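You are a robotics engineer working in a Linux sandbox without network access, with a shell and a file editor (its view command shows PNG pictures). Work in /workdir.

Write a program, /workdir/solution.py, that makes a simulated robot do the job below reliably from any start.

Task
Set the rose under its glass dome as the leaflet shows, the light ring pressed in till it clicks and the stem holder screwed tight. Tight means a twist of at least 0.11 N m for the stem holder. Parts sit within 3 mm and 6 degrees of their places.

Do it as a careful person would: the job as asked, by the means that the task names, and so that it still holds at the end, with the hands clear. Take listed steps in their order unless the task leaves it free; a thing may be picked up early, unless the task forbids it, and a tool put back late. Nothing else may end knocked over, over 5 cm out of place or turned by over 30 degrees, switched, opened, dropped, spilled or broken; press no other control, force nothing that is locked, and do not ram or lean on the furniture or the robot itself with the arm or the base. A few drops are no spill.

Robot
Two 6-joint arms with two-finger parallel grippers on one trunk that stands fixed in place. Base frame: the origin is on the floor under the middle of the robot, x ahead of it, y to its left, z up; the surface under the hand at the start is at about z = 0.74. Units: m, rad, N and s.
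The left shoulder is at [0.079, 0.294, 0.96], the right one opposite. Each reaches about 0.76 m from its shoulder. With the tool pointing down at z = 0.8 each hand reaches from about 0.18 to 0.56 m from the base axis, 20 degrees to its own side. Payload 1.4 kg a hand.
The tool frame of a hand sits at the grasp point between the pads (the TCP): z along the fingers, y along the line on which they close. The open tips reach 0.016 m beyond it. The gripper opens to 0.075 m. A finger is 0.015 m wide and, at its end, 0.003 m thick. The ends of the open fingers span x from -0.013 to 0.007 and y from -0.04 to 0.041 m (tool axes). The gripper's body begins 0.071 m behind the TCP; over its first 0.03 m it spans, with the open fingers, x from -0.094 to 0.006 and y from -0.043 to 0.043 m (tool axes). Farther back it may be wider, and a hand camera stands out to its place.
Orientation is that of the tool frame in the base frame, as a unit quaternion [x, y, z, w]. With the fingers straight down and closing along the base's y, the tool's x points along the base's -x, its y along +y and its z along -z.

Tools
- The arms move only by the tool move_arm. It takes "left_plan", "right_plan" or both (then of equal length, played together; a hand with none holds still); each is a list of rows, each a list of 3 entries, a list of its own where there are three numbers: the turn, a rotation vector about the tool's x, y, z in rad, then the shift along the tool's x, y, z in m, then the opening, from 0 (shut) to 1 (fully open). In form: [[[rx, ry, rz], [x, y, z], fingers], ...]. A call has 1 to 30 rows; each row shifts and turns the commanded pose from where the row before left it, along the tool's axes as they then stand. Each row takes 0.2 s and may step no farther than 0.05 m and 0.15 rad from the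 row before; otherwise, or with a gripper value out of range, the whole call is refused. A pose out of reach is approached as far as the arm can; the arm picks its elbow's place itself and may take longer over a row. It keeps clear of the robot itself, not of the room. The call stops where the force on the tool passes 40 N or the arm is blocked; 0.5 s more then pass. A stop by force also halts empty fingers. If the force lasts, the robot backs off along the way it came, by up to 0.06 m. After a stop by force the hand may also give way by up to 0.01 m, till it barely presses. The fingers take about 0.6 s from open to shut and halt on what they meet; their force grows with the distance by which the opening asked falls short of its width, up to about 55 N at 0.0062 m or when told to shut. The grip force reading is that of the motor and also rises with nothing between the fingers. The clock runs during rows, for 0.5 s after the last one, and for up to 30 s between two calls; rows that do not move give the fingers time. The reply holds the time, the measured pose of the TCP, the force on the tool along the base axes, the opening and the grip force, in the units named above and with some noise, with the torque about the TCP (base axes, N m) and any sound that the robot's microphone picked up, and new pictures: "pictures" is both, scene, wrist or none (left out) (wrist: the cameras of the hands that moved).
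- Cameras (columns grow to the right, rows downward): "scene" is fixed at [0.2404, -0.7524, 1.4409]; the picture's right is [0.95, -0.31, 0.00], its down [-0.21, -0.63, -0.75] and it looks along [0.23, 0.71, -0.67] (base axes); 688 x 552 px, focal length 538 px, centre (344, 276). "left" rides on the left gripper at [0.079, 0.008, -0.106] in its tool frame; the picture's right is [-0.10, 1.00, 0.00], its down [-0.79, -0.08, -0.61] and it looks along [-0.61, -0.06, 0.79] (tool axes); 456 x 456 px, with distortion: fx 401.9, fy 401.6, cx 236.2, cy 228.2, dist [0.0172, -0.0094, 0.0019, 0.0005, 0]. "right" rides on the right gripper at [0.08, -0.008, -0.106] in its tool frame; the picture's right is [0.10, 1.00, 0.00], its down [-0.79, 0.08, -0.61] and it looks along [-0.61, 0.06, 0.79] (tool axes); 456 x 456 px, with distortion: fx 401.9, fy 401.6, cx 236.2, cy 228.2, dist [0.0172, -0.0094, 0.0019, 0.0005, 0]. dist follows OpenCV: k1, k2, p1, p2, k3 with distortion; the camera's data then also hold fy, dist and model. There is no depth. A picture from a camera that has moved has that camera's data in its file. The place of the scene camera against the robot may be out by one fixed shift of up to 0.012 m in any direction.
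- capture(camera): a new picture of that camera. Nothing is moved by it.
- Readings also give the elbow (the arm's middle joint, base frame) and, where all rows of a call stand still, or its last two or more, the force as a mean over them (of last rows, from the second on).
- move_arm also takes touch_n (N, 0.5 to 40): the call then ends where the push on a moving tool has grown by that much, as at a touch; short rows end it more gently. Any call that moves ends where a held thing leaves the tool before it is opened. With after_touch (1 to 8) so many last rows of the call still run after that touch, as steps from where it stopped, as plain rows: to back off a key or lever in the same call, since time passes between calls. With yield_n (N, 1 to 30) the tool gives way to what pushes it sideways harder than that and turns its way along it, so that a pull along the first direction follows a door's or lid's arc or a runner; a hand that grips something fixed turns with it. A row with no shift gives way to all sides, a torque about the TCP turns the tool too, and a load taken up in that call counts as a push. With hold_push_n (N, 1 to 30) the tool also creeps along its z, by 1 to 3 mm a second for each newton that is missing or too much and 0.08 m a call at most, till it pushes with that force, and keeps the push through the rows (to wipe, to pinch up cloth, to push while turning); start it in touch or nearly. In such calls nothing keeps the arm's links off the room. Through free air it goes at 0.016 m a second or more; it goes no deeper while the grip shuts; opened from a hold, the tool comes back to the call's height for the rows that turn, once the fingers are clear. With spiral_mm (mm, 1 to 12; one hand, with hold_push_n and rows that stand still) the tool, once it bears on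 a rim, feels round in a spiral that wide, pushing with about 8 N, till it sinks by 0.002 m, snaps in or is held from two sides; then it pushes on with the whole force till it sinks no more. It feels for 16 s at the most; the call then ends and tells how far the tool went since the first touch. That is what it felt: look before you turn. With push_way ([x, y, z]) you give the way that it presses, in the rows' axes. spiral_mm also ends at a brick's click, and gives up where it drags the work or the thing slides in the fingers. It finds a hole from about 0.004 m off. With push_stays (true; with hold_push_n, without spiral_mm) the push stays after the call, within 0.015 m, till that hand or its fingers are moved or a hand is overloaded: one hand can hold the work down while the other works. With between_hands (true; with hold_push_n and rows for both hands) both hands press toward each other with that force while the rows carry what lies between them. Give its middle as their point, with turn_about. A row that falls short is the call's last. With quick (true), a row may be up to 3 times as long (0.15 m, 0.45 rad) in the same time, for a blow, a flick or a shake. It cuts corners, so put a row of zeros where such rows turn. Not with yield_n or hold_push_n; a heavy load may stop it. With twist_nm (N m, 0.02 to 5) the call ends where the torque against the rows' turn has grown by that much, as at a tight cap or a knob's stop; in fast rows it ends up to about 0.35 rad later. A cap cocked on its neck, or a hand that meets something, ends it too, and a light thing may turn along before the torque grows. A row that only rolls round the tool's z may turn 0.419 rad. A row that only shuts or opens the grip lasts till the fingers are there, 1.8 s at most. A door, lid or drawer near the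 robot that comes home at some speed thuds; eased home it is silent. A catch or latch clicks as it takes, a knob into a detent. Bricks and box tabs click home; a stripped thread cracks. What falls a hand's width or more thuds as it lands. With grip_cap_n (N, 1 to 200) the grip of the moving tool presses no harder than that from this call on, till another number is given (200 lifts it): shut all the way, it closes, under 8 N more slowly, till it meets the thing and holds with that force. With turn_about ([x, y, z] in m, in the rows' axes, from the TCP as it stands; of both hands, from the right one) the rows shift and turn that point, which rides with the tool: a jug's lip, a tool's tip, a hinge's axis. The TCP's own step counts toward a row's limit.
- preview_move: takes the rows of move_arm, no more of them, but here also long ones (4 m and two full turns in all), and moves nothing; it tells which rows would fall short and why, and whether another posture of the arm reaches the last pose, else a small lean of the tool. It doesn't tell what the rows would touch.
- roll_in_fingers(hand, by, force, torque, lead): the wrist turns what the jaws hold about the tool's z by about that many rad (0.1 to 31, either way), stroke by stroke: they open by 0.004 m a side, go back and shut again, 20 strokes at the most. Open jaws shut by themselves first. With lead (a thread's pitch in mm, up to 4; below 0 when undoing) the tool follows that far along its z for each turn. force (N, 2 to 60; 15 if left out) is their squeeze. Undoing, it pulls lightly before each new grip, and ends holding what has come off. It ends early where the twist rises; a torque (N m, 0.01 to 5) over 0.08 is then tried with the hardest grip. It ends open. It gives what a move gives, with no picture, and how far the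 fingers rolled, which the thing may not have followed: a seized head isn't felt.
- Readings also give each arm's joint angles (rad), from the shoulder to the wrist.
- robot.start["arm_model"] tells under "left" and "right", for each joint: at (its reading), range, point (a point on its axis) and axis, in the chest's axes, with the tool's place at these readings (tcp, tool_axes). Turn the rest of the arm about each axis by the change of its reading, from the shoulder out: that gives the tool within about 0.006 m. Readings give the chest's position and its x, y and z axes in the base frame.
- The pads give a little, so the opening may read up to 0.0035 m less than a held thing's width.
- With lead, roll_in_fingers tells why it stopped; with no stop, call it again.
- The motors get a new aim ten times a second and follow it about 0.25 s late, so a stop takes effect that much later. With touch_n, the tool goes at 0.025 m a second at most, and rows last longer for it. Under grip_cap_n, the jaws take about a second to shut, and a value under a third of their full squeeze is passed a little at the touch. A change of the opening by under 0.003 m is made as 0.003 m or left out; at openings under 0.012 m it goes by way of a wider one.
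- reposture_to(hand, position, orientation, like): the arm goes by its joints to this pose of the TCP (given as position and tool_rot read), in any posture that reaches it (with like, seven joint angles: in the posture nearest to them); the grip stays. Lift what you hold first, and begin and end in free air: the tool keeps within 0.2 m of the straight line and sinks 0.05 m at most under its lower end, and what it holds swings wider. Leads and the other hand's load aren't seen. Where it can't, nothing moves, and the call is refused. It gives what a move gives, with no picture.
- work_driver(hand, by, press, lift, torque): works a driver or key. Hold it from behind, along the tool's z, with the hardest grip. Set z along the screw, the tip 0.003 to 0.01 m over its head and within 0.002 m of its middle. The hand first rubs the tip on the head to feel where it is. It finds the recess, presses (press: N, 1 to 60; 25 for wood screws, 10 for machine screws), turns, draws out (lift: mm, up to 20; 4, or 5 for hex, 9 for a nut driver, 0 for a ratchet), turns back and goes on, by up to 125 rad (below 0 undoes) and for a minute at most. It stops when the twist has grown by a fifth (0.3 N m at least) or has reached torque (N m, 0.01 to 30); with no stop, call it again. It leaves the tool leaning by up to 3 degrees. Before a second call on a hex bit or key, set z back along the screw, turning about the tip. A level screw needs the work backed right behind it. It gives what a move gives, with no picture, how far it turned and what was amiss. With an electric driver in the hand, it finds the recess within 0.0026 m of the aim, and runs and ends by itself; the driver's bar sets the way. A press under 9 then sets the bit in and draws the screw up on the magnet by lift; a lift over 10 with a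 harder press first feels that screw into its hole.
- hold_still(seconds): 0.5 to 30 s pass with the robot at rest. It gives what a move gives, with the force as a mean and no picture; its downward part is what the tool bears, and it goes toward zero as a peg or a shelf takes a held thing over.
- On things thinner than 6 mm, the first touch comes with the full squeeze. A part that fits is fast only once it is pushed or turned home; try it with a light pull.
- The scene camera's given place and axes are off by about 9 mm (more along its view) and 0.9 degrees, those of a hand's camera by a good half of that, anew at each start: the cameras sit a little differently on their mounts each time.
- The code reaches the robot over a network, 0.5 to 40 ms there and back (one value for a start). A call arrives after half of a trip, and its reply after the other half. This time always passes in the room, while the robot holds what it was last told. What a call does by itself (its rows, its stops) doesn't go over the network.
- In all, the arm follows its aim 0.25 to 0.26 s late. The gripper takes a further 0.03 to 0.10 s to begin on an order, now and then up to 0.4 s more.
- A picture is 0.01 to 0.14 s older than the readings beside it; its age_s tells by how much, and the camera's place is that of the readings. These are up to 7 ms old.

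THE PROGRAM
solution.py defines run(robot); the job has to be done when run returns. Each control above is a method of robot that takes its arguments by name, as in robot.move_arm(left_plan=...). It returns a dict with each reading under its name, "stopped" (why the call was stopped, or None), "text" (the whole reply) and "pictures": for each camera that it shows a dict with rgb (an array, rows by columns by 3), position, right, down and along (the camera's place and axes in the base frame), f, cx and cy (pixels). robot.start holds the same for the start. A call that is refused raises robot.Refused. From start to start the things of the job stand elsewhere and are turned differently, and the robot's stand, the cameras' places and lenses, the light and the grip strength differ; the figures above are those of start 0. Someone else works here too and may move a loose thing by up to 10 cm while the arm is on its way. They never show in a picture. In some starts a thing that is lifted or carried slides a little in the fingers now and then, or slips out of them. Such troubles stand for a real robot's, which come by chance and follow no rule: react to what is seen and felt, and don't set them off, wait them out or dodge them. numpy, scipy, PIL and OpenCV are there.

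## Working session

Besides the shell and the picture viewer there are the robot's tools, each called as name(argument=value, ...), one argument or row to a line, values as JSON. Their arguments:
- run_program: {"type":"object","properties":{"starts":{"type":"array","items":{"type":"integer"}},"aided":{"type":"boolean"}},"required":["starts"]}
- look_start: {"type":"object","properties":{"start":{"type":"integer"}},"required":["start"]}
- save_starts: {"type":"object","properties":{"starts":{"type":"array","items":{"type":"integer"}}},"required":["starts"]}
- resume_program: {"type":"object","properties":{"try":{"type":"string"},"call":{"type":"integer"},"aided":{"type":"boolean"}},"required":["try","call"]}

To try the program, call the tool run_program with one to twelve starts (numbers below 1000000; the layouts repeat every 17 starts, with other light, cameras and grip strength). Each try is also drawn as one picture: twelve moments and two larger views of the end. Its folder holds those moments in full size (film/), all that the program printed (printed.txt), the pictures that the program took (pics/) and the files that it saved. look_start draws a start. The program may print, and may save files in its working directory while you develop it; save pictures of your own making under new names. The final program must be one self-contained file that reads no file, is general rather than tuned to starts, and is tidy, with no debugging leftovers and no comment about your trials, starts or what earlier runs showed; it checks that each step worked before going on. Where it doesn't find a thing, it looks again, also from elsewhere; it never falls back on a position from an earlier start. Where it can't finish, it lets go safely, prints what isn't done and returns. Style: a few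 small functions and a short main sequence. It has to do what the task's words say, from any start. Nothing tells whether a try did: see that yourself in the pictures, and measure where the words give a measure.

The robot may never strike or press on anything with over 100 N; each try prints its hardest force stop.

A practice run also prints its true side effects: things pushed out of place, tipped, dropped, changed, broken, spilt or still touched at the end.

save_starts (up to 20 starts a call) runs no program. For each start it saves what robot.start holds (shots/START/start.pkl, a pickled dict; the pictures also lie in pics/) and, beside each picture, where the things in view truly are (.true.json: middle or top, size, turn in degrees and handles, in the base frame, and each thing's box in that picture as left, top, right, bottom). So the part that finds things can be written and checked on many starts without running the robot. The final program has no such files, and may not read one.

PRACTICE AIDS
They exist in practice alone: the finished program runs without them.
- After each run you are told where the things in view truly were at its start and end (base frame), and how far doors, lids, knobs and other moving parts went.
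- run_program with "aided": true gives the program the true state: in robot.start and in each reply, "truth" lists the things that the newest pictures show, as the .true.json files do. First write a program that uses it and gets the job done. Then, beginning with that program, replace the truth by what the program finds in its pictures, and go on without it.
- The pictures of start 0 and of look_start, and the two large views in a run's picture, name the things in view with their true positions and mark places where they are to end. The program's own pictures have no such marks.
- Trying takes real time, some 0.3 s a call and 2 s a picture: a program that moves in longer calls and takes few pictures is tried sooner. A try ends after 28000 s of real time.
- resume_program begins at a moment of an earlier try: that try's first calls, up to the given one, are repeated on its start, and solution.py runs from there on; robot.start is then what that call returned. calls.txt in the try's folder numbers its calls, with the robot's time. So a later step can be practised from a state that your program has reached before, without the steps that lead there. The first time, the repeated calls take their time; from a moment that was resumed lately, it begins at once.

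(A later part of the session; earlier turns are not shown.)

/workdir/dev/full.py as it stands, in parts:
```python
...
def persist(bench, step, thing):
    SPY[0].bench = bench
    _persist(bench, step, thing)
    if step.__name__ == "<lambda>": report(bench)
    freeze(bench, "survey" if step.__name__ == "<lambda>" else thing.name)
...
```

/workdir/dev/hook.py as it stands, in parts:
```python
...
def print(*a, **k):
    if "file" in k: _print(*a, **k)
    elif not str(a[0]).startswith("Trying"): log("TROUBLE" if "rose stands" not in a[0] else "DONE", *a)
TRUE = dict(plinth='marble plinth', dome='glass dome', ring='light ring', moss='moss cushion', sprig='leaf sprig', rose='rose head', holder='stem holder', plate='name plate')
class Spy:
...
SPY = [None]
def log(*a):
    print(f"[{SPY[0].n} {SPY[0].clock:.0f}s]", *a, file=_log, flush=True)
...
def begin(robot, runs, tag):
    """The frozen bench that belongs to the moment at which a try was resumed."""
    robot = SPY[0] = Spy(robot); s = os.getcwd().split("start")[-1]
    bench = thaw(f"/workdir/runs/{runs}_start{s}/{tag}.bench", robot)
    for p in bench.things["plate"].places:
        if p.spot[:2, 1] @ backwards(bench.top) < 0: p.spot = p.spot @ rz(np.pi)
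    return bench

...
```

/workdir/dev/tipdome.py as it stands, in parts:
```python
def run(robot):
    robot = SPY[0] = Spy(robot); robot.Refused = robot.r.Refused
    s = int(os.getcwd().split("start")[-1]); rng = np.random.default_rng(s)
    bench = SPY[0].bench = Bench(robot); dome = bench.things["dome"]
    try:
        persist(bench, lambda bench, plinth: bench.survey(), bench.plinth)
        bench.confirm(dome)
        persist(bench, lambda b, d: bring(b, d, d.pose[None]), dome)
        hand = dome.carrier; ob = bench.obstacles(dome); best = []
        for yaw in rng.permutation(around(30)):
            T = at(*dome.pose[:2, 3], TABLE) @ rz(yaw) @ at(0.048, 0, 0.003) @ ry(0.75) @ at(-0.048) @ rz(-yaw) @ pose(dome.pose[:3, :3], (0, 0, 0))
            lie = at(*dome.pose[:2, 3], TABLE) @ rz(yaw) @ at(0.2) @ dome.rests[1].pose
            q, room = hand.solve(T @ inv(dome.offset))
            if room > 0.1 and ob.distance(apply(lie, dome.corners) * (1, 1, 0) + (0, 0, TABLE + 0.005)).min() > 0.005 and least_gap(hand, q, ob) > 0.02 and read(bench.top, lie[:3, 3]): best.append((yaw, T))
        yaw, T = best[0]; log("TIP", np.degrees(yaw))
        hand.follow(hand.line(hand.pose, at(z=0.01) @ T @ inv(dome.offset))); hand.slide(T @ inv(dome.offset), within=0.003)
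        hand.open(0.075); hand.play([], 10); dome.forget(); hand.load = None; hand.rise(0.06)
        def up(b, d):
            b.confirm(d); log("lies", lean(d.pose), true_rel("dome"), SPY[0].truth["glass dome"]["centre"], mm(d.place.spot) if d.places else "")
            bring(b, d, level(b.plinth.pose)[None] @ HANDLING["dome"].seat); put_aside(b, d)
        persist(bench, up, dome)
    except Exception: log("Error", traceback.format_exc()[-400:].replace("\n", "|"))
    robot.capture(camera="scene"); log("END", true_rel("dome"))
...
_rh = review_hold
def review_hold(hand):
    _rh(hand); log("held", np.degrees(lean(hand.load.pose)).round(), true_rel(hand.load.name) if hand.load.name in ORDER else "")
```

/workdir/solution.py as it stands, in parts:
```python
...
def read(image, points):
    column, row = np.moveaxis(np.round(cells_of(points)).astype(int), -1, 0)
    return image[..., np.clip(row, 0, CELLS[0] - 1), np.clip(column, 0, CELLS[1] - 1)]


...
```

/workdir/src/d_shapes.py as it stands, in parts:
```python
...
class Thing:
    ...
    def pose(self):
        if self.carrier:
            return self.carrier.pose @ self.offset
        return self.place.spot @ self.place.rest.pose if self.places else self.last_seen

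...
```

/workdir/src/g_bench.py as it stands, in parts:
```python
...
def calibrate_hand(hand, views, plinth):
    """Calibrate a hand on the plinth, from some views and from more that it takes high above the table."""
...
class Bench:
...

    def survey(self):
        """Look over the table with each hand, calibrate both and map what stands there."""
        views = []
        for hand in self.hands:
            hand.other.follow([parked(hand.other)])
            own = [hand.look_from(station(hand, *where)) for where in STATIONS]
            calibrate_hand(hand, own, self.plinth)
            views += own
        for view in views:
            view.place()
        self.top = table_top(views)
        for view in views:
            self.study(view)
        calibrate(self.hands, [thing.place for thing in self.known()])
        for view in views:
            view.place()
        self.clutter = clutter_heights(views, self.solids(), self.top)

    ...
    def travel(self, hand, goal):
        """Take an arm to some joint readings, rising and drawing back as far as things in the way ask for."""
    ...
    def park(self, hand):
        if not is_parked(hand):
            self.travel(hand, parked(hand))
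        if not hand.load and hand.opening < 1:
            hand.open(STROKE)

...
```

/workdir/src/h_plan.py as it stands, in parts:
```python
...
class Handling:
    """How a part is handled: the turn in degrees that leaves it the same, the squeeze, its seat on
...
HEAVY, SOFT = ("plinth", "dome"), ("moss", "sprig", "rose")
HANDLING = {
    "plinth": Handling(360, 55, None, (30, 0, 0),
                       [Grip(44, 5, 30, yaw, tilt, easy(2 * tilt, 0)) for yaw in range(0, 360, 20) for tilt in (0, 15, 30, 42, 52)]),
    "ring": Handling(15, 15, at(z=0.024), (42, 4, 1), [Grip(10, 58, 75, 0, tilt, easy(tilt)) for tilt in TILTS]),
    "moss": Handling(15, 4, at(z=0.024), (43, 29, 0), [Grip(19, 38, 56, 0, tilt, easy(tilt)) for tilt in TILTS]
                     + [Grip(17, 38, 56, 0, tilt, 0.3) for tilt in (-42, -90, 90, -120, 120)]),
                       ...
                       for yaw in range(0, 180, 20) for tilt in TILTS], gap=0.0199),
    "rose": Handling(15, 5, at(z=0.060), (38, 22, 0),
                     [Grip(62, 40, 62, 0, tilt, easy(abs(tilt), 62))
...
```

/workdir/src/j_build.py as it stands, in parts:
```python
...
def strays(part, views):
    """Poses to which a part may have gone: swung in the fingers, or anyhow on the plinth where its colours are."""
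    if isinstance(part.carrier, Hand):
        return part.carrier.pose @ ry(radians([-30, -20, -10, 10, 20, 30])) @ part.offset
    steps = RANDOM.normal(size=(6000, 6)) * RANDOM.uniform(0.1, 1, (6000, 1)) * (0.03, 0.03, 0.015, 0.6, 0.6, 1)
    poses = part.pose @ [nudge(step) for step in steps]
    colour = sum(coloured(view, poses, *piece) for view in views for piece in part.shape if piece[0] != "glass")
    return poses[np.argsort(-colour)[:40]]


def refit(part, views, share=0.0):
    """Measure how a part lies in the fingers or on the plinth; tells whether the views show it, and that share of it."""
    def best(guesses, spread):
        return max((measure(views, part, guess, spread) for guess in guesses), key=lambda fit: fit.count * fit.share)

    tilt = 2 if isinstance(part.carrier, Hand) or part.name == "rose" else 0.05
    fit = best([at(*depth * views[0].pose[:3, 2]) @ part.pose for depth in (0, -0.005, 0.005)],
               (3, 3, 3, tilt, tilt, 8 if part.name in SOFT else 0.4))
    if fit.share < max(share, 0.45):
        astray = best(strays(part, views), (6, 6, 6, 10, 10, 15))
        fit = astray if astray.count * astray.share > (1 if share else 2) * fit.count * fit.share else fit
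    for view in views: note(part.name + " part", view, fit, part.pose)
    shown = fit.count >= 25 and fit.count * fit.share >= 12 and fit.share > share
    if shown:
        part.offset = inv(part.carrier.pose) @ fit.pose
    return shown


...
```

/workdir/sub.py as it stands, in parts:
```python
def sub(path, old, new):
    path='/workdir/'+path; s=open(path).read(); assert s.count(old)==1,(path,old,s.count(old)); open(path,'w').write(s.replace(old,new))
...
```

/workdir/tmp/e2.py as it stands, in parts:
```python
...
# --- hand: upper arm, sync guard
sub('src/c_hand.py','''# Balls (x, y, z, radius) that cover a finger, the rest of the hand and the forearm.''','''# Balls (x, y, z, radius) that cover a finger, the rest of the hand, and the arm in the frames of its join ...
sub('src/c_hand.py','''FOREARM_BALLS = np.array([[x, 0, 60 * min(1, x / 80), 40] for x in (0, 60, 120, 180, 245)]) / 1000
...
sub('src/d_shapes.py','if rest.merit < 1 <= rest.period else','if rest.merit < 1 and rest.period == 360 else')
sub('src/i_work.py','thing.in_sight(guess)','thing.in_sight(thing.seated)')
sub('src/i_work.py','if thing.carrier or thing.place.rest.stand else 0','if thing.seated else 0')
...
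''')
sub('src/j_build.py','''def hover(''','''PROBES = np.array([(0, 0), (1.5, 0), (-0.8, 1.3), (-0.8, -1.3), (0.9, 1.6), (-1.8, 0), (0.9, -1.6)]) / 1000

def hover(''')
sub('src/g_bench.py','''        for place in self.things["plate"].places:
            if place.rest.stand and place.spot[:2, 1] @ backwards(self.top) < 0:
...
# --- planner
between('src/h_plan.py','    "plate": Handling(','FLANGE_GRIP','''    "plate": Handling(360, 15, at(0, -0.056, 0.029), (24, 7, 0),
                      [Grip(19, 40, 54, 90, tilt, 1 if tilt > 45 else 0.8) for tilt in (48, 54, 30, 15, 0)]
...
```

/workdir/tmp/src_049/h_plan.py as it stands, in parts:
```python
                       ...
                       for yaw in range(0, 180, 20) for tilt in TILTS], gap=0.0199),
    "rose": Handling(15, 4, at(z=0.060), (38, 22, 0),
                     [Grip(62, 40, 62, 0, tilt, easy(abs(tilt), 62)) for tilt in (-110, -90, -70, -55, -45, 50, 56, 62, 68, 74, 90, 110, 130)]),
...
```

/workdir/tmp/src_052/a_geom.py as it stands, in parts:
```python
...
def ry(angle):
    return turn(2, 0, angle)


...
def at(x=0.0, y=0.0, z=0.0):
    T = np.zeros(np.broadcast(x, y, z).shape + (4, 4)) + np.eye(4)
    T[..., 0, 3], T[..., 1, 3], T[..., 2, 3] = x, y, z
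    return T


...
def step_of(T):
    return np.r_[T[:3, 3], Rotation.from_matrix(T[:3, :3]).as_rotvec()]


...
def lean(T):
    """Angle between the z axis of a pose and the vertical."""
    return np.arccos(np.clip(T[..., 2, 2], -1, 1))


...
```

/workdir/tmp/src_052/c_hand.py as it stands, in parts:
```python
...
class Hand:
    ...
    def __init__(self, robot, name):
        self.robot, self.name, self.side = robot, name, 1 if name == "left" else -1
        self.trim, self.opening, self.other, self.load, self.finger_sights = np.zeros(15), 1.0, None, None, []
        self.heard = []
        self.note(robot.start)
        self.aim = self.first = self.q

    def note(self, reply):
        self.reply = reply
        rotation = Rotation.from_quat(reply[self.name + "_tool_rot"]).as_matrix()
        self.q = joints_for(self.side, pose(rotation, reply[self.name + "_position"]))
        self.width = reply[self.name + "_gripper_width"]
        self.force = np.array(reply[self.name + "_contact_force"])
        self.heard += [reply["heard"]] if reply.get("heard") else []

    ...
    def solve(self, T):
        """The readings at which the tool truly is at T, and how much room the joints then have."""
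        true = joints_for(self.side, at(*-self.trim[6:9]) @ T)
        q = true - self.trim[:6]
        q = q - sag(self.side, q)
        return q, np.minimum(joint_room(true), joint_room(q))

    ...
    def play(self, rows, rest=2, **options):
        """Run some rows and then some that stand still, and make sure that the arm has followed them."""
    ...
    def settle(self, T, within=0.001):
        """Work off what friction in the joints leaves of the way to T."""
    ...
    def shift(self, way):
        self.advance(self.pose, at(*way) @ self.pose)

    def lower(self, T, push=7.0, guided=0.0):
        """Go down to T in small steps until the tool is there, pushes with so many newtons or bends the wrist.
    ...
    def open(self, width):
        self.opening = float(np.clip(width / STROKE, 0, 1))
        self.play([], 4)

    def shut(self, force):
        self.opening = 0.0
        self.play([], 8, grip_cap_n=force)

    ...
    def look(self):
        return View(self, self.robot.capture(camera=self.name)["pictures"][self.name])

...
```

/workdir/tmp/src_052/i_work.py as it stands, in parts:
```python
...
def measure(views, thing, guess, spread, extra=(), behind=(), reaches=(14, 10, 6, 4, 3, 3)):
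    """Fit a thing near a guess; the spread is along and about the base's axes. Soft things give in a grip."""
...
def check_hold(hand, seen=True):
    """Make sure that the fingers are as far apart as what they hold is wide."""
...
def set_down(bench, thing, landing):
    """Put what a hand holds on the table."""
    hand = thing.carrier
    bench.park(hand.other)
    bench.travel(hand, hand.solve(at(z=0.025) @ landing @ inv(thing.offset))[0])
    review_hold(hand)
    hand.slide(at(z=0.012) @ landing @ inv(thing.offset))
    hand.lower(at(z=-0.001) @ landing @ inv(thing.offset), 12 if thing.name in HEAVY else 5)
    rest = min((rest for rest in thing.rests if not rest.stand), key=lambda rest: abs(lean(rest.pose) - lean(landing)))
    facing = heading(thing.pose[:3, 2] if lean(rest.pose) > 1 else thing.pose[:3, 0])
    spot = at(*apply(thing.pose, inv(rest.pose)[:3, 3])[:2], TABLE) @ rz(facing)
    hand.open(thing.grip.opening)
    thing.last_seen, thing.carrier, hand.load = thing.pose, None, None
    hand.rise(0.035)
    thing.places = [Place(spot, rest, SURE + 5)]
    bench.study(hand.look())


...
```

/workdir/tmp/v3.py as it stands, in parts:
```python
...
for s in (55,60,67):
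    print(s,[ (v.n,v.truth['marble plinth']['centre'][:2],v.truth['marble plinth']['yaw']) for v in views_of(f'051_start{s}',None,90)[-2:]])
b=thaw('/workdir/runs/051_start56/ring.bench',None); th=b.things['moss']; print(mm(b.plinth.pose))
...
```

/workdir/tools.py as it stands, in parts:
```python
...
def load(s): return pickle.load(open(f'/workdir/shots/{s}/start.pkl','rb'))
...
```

```bash
cd /workdir && python - <<'E'
from sub import sub
sub('src/i_work.py','''def review_hold(hand):
    """See how a thing lies in the fingers now."""
    check_hold(hand)
    thing, view = hand.load, hand.look()
    fit = measure([view], thing, thing.pose, (2, 2, 2, 2, 2, 8 if thing.name in SOFT else 1.5), reaches=(30, 20, 14, 10, 6, 4, 3, 3))
''','''def best_fit(fits):
    return max(fits, key=lambda fit: fit.count * fit.share)


def swung(thing, most):
    """The poses of a held thing if it has swung about the pads, by up to so many degrees."""
    return thing.carrier.pose @ ry(radians(np.arange(-most, most + 1, 10))) @ thing.offset


def review_hold(hand, swing=0):
    """See how a thing lies in the fingers now."""
    check_hold(hand)
    thing, view = hand.load, hand.look()
    spread, reaches = (2, 2, 2, 2, 2, 8 if thing.name in SOFT else 1.5), (30, 20, 14, 10, 6, 4, 3, 3)
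    fit = best_fit(measure([view], thing, guess, spread, reaches=reaches) for guess in swung(thing, swing))
''')
sub('src/i_work.py','''    hand = thing.carrier
    bench.park(hand.other)
    bench.travel(hand, hand.solve(at(z=0.025) @ landing @ inv(thing.offset))[0])
    review_hold(hand)
''','''    hand, fallen = thing.carrier, thing.name in HEAVY and lean(thing.pose) > 0.5
    bench.park(hand.other)
    bench.travel(hand, hand.solve(at(z=0.025) @ landing @ inv(thing.offset))[0])
    review_hold(hand, 40 * fallen)
''')
sub('src/j_build.py','''        return part.carrier.pose @ ry(radians([-30, -20, -10, 10, 20, 30])) @ part.offset
''','''        return swung(part, 30)
''')
sub('src/j_build.py','''    def best(guesses, spread):
        return max((measure(views, part, guess, spread) for guess in guesses), key=lambda fit: fit.count * fit.share)

    tilt = 2 if isinstance(part.carrier, Hand) or part.name == "rose" else 0.05
    fit = best([at(*depth * views[0].pose[:3, 2]) @ part.pose for depth in (0, -0.005, 0.005)],
               (3, 3, 3, tilt, tilt, 8 if part.name in SOFT else 0.4))
    if fit.share < max(share, 0.45):
        astray = best(strays(part, views), (6, 6, 6, 10, 10, 15))
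''','''    tilt = 2 if isinstance(part.carrier, Hand) or part.name == "rose" else 0.05
    spread, depth = (3, 3, 3, tilt, tilt, 8 if part.name in SOFT else 0.4), 0.005 * views[0].pose[:3, 2]
    fit = best_fit(measure(views, part, at(*k * depth) @ part.pose, spread) for k in (0, -1, 1))
    if fit.share < max(share, 0.45):
        astray = best_fit(measure(views, part, guess, (6, 6, 6, 10, 10, 15)) for guess in strays(part, views))
''')
E
sed -i 's/^def review_hold(hand):/def review_hold(hand, *a):/; s/_rh(hand);/_rh(hand, *a);/' dev/tipdome.py
cat > dev/roseexp.py <<'E'


def run(robot):
    bench = begin(robot, "052", "rose"); robot = SPY[0]; robot.Refused = robot.r.Refused; robot.bench = bench
    rose = bench.things["rose"]; hand = rose.fitter; grip = rose.grip
    rng = np.random.default_rng(0)
    def truth():
        robot.capture(camera=hand.other.name); T = robot.truth
        return (np.array(T["rose head"]["centre"][:2]) - T["marble plinth"]["centre"][:2]) * 1e3, T["rose head"].get("tilt"), T["rose head"]["centre"][2]
    try:
        hand.reply = hand.other.reply = robot.start; hand.note(robot.start); hand.other.note(robot.start)
        log("first", *truth())
        T0 = bench.plinth.pose @ HANDLING["rose"].seat
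        tool = min((T0 @ t @ grip.pose for t in HANDLING["rose"].turns), key=lambda T: norm(step_of(inv(hand.pose) @ T)[3:]))
        hand.lower(tool)
        for k in range(24):
            variant = k % 3
            hand.settle(tool, 0.0007); hand.shut(5)
            for j in range(4):
                d, t, z = truth()
                if norm(d) < 0.5 and not t: break
                hand.shift(np.r_[-0.8 * d / 1000, 0]); hand.play([])
            if variant == 2: hand.shift(np.array([0, 0, -0.0015])); hand.play([])
            d, t, z = truth(); w = hand.width; tool = hand.pose @ np.eye(4); tool[2, 3] = (T0 @ grip.pose)[2, 3]
            if variant == 0: hand.open(grip.opening)
            else:
                for x in (0.0035, 0.007, 0.0105, 0.014): hand.open(w + x)
                hand.open(grip.opening)
            hand.play([], 15)
            log("var", variant, "held", d.round(), t, z, "w %.1f" % (w * 1e3), "->", *truth())
    except Exception: log("Error", traceback.format_exc()[-400:].replace("\n", "|"))
E
./build.sh dev/roseexp.py; grep -a "frozen rose" runs/052_start{69,73,81}/log.txt
```

```text
runs/052_start69/log.txt:[1118 1512s] frozen rose
runs/052_start73/log.txt:[925 1228s] frozen rose
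runs/052_start81/log.txt:[859 1159s] frozen rose
```

resume_program(
  try="052_start81",
  call=859,
  aided=true,
)

```text
start 81: the program ran to its end; ended at 1678 s after 549 calls; force stops 0; side effects: dome rose broken; picture: runs/054_start81/film.png
truly, at the start (base frame, m): marble plinth middle [0.448, -0.035, 0.767], turned 101.0 degrees; moss cushion middle [0.499, 0.115, 0.752], turned -108.0 degrees; leaf sprig middle [0.423, 0.153, 0.747], turned -68.0 degrees; rose head middle [0.301, -0.143, 0.761], turned -179.0 degrees; glass dome middle [0.469, -0.286, 0.822], turned -156.0 degrees; light ring middle [0.327, 0.194, 0.746], turned -44.0 degrees; stem holder middle [0.311, 0.014, 0.751], turned 54.0 degrees; rose block middle [0.35, -0.195, 0.755], turned -90.0 degrees; plate block middle [0.297, -0.285, 0.75], turned -101.0 degrees; leaflet middle [0.708, -0.248, 0.873], turned -103.0 degrees
truly, at the end (base frame, m): marble plinth middle [0.426, -0.048, 0.767], turned 168.0 degrees; moss cushion middle [0.427, -0.048, 0.776], turned -164.0 degrees; leaf sprig middle [0.426, -0.047, 0.806], turned -13.0 degrees; rose head middle [0.429, -0.051, 0.844], turned 109.0 degrees; glass dome middle [0.469, -0.286, 0.822], turned -156.0 degrees; name plate middle [0.297, -0.285, 0.765], turned -101.0 degrees; light ring middle [0.426, -0.048, 0.771], turned -103.0 degrees; stem holder middle [0.426, -0.048, 0.805], turned 150.0 degrees; rose block middle [0.35, -0.195, 0.755], turned -90.0 degrees; plate block middle [0.297, -0.285, 0.75], turned -101.0 degrees; leaflet middle [0.708, -0.248, 0.873], turned -103.0 degrees; ribbon reel middle [0.83, 0.155, 0.754], turned -90.0 degrees
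```

```bash
cd /workdir && ./r 054_start81 0 9999 150; cat runs/054_start81/printed.txt | tail -5
```

```text
860  first -2 1 5 0.844
890  var 0 held 0 0 1 0.845 w 35.1 -> -2 1 5 0.844
912  var 1 held 0 0 2 0.844 w 34.6 -> -1 -2 4 0.844
943  var 2 held 0 0 2 0.845 w 34.6 -> -1 -1 4 0.844
960  var 0 held 0 0 1 0.845 w 34.0 -> 1 0 0 0.844
976  var 1 held 0 0 0 0.844 w 33.8 -> -1 -2 4 0.844
1001  var 2 held 0 1 0 0.844 w 31.9 -> 0 0 1 0.844
1023  var 0 held 0 0 1 0.845 w 31.3 -> 1 -3 6 0.844
1044  var 1 held 0 0 2 0.847 w 31.3 -> -2 -1 5 0.844
1069  var 2 held 0 0 2 0.845 w 29.7 -> -2 -1 5 0.844
1089  var 0 held 0 0 1 0.847 w 28.9 -> 2 -3 6 0.844
1110  var 1 held 0 0 1 0.844 w 30.8 -> 1 -2 5 0.844
1136  var 2 held 0 0 1 0.844 w 29.4 -> 0 -3 5 0.844
1158  var 0 held 0 0 2 0.847 w 29.2 -> -1 -2 5 0.844
1184  var 1 held 0 1 1 0.846 w 25.1 -> 3 0 5 0.844
1210  var 2 held 0 0 1 0.844 w 27.5 -> 3 1 4 0.844
1228  var 0 held 1 0 2 0.844 w 27.8 -> 3 -2 6 0.844
1252  var 1 held 1 0 2 0.844 w 28.4 -> 3 -1 6 0.844
1276  var 2 held 0 0 2 0.844 w 29.2 -> 3 -2 6 0.844
1295  var 0 held 0 0 1 0.845 w 28.9 -> 3 -2 6 0.844
1317  var 1 held 0 0 1 0.845 w 28.6 -> 3 -3 7 0.844
1342  var 2 held 0 0 1 0.844 w 28.9 -> 2 -3 7 0.844
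1360  var 0 held 0 1 1 0.844 w 28.9 -> 0 1 0 0.844
1381  var 1 held 0 0 1 0.844 w 28.6 -> 3 -3 8 0.844
1408  var 2 held 0 0 2 0.844 w 28.1 -> 3 -3 8 0.844
```

```bash
cd /workdir && for d in runs/05[012]_start*; do echo "$(basename $d) rose: $(grep -a 'grip rose' $d/log.txt | awk '{printf "%s/%s ", $6, $8}') moss: $(grep -a 'grip moss' $d/log.txt | awk '{printf "%s/%s ", $6, $8}') end: $(grep -a END $d/log.txt | sed 's/.*rose=T:\([^ ]*\) y[0-9]* \(t[0-9]*\).*/\1 \2/' | cut -c1-14)"; done; python - <<'E'
import pickle,glob
for s in (68,69,73,81,83):
    d=f'/workdir/runs/052_start{s}'; out=[]
    L=[l for l in open(d+'/log.txt',errors='ignore')]
    a=[int(l.split()[0][1:]) for l in L if 'grip rose' in l][0]; b=[int(l.split()[0][1:]) for l in L if 'SAT rose' in l][0]
    for f in sorted(glob.glob(d+'/v*.pkl')):
        n=int(f[-8:-4])
        if a<n<b:
            o=pickle.load(open(f,'rb')); w=min(o['width'],o['other'][1]); out.append(f"{n}:{w*1e3:.1f}")
    print(s,a,*out)
E
```

```text
050_start34 rose: 34.8/5.2  moss: 35.6/6.8  end: 2,-2 t5
050_start35 rose: 35.0/5.6 34.4/5.4  moss: 36.6/7.9  end: 1,-3 t4
050_start36 rose: 35.3/4.1 32.4/3.6 32.4/4.2 32.4/3.3 33.5/5.8  moss: 36.0/5.9  end: 231,-39 t73
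050_start37 rose: 34.9/5.4  moss: 35.8/5.7  end: -0,-1 t0
050_start38 rose: 35.3/6.8  moss: 36.9/7.0  end: -3,1 t5
050_start40 rose: 35.6/5.3 35.3/4.8  moss: 36.7/5.3  end: 1,3 t5
050_start41 rose: 35.1/6.6  moss: 36.9/6.7  end: -2,-1 t5
050_start42 rose:  moss:  end: -22,237 t90
050_start43 rose: 34.7/5.0  moss: 35.8/6.1  end: -3,1 t5
050_start45 rose:  moss:  end: -83,246 t90
050_start47 rose: 36.0/3.5  moss: 37.1/6.9  end: 2,2 t4
050_start48 rose: 35.2/4.5  moss: 36.9/6.2  end: 0,0 t0
051_start53 rose: 35.4/3.3  moss: 37.0/5.3  end: -2,-3 t6
051_start55 rose: 35.3/5.4  moss: 36.0/6.2  end: 1,3 t5
051_start56 rose:  moss:  end: 46,-303 t90
051_start58 rose: 34.8/6.5  moss: 36.8/6.7  end: 1,-1 t0
051_start59 rose: 35.2/6.4  moss: 36.3/6.4  end: -1,0 t3
051_start60 rose: 33.4/6.1  moss: 37.2/3.1  end: 3,1 t4
051_start61 rose:  moss: 36.3/7.4  end: 203,-318 t90
051_start62 rose: 34.3/4.7 33.4/6.5 33.8/7.3  moss: 36.7/6.8 36.9/7.3  end: -0,1 t2
051_start63 rose:  moss: 36.6/7.1  end: 86,-40 t90
051_start64 rose: 34.6/6.4  moss: 36.2/8.5 36.8/7.2  end: 1,1 t2
051_start66 rose:  moss:  end: -109,-383 t90
051_start67 rose: 34.6/5.5  moss: 36.7/6.4  end: 2,2 t4
052_start68 rose: 35.3/4.8  moss: 36.0/5.4  end: -3,-1 t4
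052_start69 rose: 35.6/3.9 34.3/4.2  moss: 36.7/7.6  end: 1,-3 t5
052_start70 rose: 34.4/4.1 35.4/3.5  moss: 36.8/5.8  end: -1,0 t0
052_start71 rose: 35.2/6.7  moss: 35.7/6.4  end: 1,0 t0
052_start72 rose: 34.7/5.9  moss: 36.9/6.2  end: 1,0 t0
052_start73 rose: 36.8/3.7  moss: 36.8/6.4  end: 2,1 t5
052_start74 rose: 35.0/4.9 34.7/4.6  moss: 36.7/5.3  end: 1,3 t4
052_start78 rose: 35.0/6.1  moss: 36.7/7.0  end: 1,2 t4
052_start79 rose: 34.7/5.1 34.2/4.9  moss: 36.5/8.0  end: 2,2 t4
052_start81 rose: 34.6/7.0  moss: 36.7/7.3  end: 2,-1 t5
052_start82 rose: 35.1/6.4  moss: 36.5/3.7  end: 1,-1 t1
052_start83 rose: 34.6/4.2 34.4/4.3 34.2/6.6  moss: 36.5/6.0  end: -3,-1 t4
68 859 866:35.3 871:35.3 874:35.3 878:35.3 888:35.3 901:35.3 902:35.3 903:35.3 907:35.3 922:62.0 923:62.0
69 989 996:35.6 1015:61.6 1024:62.0 1045:34.3 1051:34.3 1054:34.3 1059:34.3 1071:34.3 1087:34.3 1088:34.3 1089:34.3 1095:34.3 1112:62.3 1113:62.3
73 854 859:36.8 864:36.8 866:36.8 871:36.8 882:36.8 896:36.8 897:36.8 898:36.8 903:36.8 919:61.9 920:61.9
81 791 797:34.6 802:34.6 804:34.6 807:34.6 818:34.6 830:34.6 831:34.6 832:34.6 836:34.6 854:62.4 855:62.4
83 927 933:34.6 949:61.6 956:61.6 977:34.4 986:34.4 989:34.4 993:34.4 1007:34.4 1019:34.4 1020:34.4 1021:34.4 1025:34.4 1040:62.5 1041:62.5
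```

```bash
cd /workdir && python - <<'E'
from sub import sub
sub('src/h_plan.py','"rose": Handling(15, 5,','"rose": Handling(15, 4,')
sub('src/g_bench.py','def survey(self):','def survey(self, plinth):')
sub('src/g_bench.py','calibrate_hand(hand, own, self.plinth)','calibrate_hand(hand, own, plinth)')
sub('src/k_main.py','lambda bench, plinth: bench.survey()','Bench.survey')
sub('src/c_hand.py','''        self.trim, self.opening, self.other, self.load, self.finger_sights = np.zeros(15), 1.0, None, None, []
        self.heard = []
''','''        self.trim, self.finger_sights, self.heard = np.zeros(15), [], []
        self.opening, self.other, self.load = 1.0, None, None
''')
E
sed -i 's/"<lambda>"/"survey"/g' dev/full.py; sed -i 's/lambda bench, plinth: bench.survey()/Bench.survey/' dev/tipdome.py
./build.sh; awk 'length>120{print FILENAME":"FNR": "$0}' src/*.py | grep -v " log(\| note(" | sed 's/src.//; s/:  */: /' | cut -c1-175; python - <<'E'
import ast
t=ast.parse(open('/workdir/solution.py').read())
print([ (n.name,n.end_lineno-n.lineno+1) for n in ast.walk(t) if isinstance(n,(ast.FunctionDef,ast.ClassDef)) and not ast.get_docstring(n) and n.name!='__init__'])
print([ (n.name,n.end_lineno-n.lineno+1) for n in ast.walk(t) if isinstance(n,ast.FunctionDef) and n.end_lineno-n.lineno>27])
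E
python -m pyflakes solution.py 2>&1 | head
```

```text
d_shapes.py:167: taken = any(norm(other.pose[:3, 3] - point) < 0.8 * other.radius for other in others if not other.carrier)
d_shapes.py:194: for fit in (fit_at(spot @ rz(yaw), rest) for yaw in ((0, np.pi) if rest.merit < 1 and rest.period == 360 else (0,))):
g_bench.py:26: yaw, tilt, side, distance = combinations(around(15), radians(np.arange(-20, 51, 10)), radians([-20, 0, 20]), distances)
g_bench.py:140: folded = [np.clip(q + np.multiply(k, (0, -1, 0.5, 0, 0, 0)), LOWEST + 0.1, HIGHEST - 0.1) for k in (0.3, 0.7)]
g_bench.py:141: return np.vstack([q, raised[room > 0.03], folded, np.r_[q[0], PARKED[1:]], np.r_[q[0], -0.3, -0.1, -0.1, 0, 0]])
g_bench.py:162: return norm((end - start) * (1, 1, 1, 0.6, 0.5, 0.3), axis=-1) + 4 * danger.max(0) + 8 * danger.mean(0) + strain, gap.min(0)
g_bench.py:173: hand.follow(way(start, end, 2 + int(heavy and np.abs(end - start).sum() / 0.1 or 0))[0][1:], 0.02 if hand.load else 0.035)
g_bench.py:187: score = 60 * (np.minimum(gap_to_arm(hand.other, sight), 0.025) + np.minimum(obstacles.distance(sight).min(1), 0.01)) - 4 * far
g_bench.py:188: score -= np.abs(np.arcsin(way[:, 2]) - elevation) + 0.1 * np.abs(q[:, 4:]).sum(1) + 0.7 * np.abs(cameras[:, 2, 0])
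h_plan.py:34: [Grip(44, 5, 30, yaw, tilt, easy(2 * tilt, 0)) for yaw in range(0, 360, 20) for tilt in (0, 15, 30, 42, 52)]),
h_plan.py:39: [Grip(25, 13.5, 36, 0, tilt, 0.5 if tilt else 1) for tilt in (0, 30, -33, -40, 48, 55, 62, 70, 85, 105)]
h_plan.py:62: least, most = {"holder": (0, 0), "sprig": (-15, 42), "dome": (20, 70), "plate": (48, 70)}.get(thing.name, (-180, 180))
h_plan.py:129: return np.array([ease(hand, thing, goals, grip, obstacles).max(-1) * seats_with(thing, grip) for hand, grip in options])
i_work.py:10: shape = [(material, apply(inv(frame) @ shaped, corners)) for material, corners in thing.in_sight(thing.seated) + list(extra)]
i_work.py:126: tools = at(*body[:, :2].mean(0), body[:, 2].max()) @ pointing(inward + np.pi, 1.06) @ rz([-1.5, 1.5]) @ at(-0.002, 0, -0.013)
i_work.py:132: swept = thing.corners[::5] @ thing.pose[:3, :3].T + thing.pose[:3, 3] + ways[:, None, None] * [[[0.025]], [[0.05]], [[0.075]]]
i_work.py:151: loose = [other for other in bench.known(thing) if other.name in ORDER[:-1] and not other.carrier and access(bench, other) > 0.02]
i_work.py:159: set_down(bench, blocker, bring(bench, blocker, spots[best] @ pose(blocker.place.spot[:3, :3], (0, 0, 0)) @ blocker.place.rest.pose))
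j_build.py:6: marks = [things[name] for name in ("ring", "holder") if sits(bench, things[name])][:1 if things["sprig"].carrier is plinth else 2]
j_build.py:53: """Measure how a part lies in the fingers or on the plinth; tells whether the views show it, and that share of it."""
j_build.py:205: touch = at(*apply(bench.plinth.pose, (0, 0, 0.038)) - (*weights @ tips[:, :2] / weights.sum(), tips[:, 2].min())) @ tool
j_build.py:261: hand.follow(hand.solve(at(*holder.pose[:3, 3] + (0, 0, 0.012)) @ rz(np.linspace(now, angles[0], 10)) @ FLANGE_GRIP.pose)[0])
j_build.py:298: """Measure a part that was put in, and the light ones that it may have shifted; in doubt, from the other side too."""
[('turn', 5), ('rx', 2), ('ry', 2), ('rz', 2), ('at', 4), ('pose', 4), ('step_of', 2), ('apply', 3), ('heading', 2), ('combinations', 2), ('sample', 5), ('fill', 2), ('disc', 2), ('both_fingers', 3), ('leaf', 5), ('make_things', 31), ('floor_at', 3), ('read', 3), ('station', 3), ('parked', 2), ('is_parked', 2), ('least_gap', 3), ('easy', 2), ('best_fit', 2), ('clicked', 2), ('run', 15), ('project', 2), ('sees', 2), ('shows', 8), ('green', 2), ('note', 7), ('camera', 3), ('pose', 2), ('shift', 2), ('open', 3), ('shut', 3), ('look', 2), ('look_from', 3), ('place', 2), ('known', 3), ('pose', 4), ('forget', 2), ('solids', 2), ('stand_solids', 2), ('fit_at', 7), ('confirms', 2), ('misses', 17), ('distance', 4), ('known', 2), ('obstacles', 2), ('park', 5), ('look_at', 3), ('depth', 2), ('seating', 2), ('step', 5), ('strained', 2), ('corners', 6), ('way', 9), ('cost', 10)]
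[('match_shape', 30), ('make_things', 31), ('track', 43), ('calibrate', 35), ('plan', 34), ('travel', 40)]
python3.13: No module named pyflakes
```

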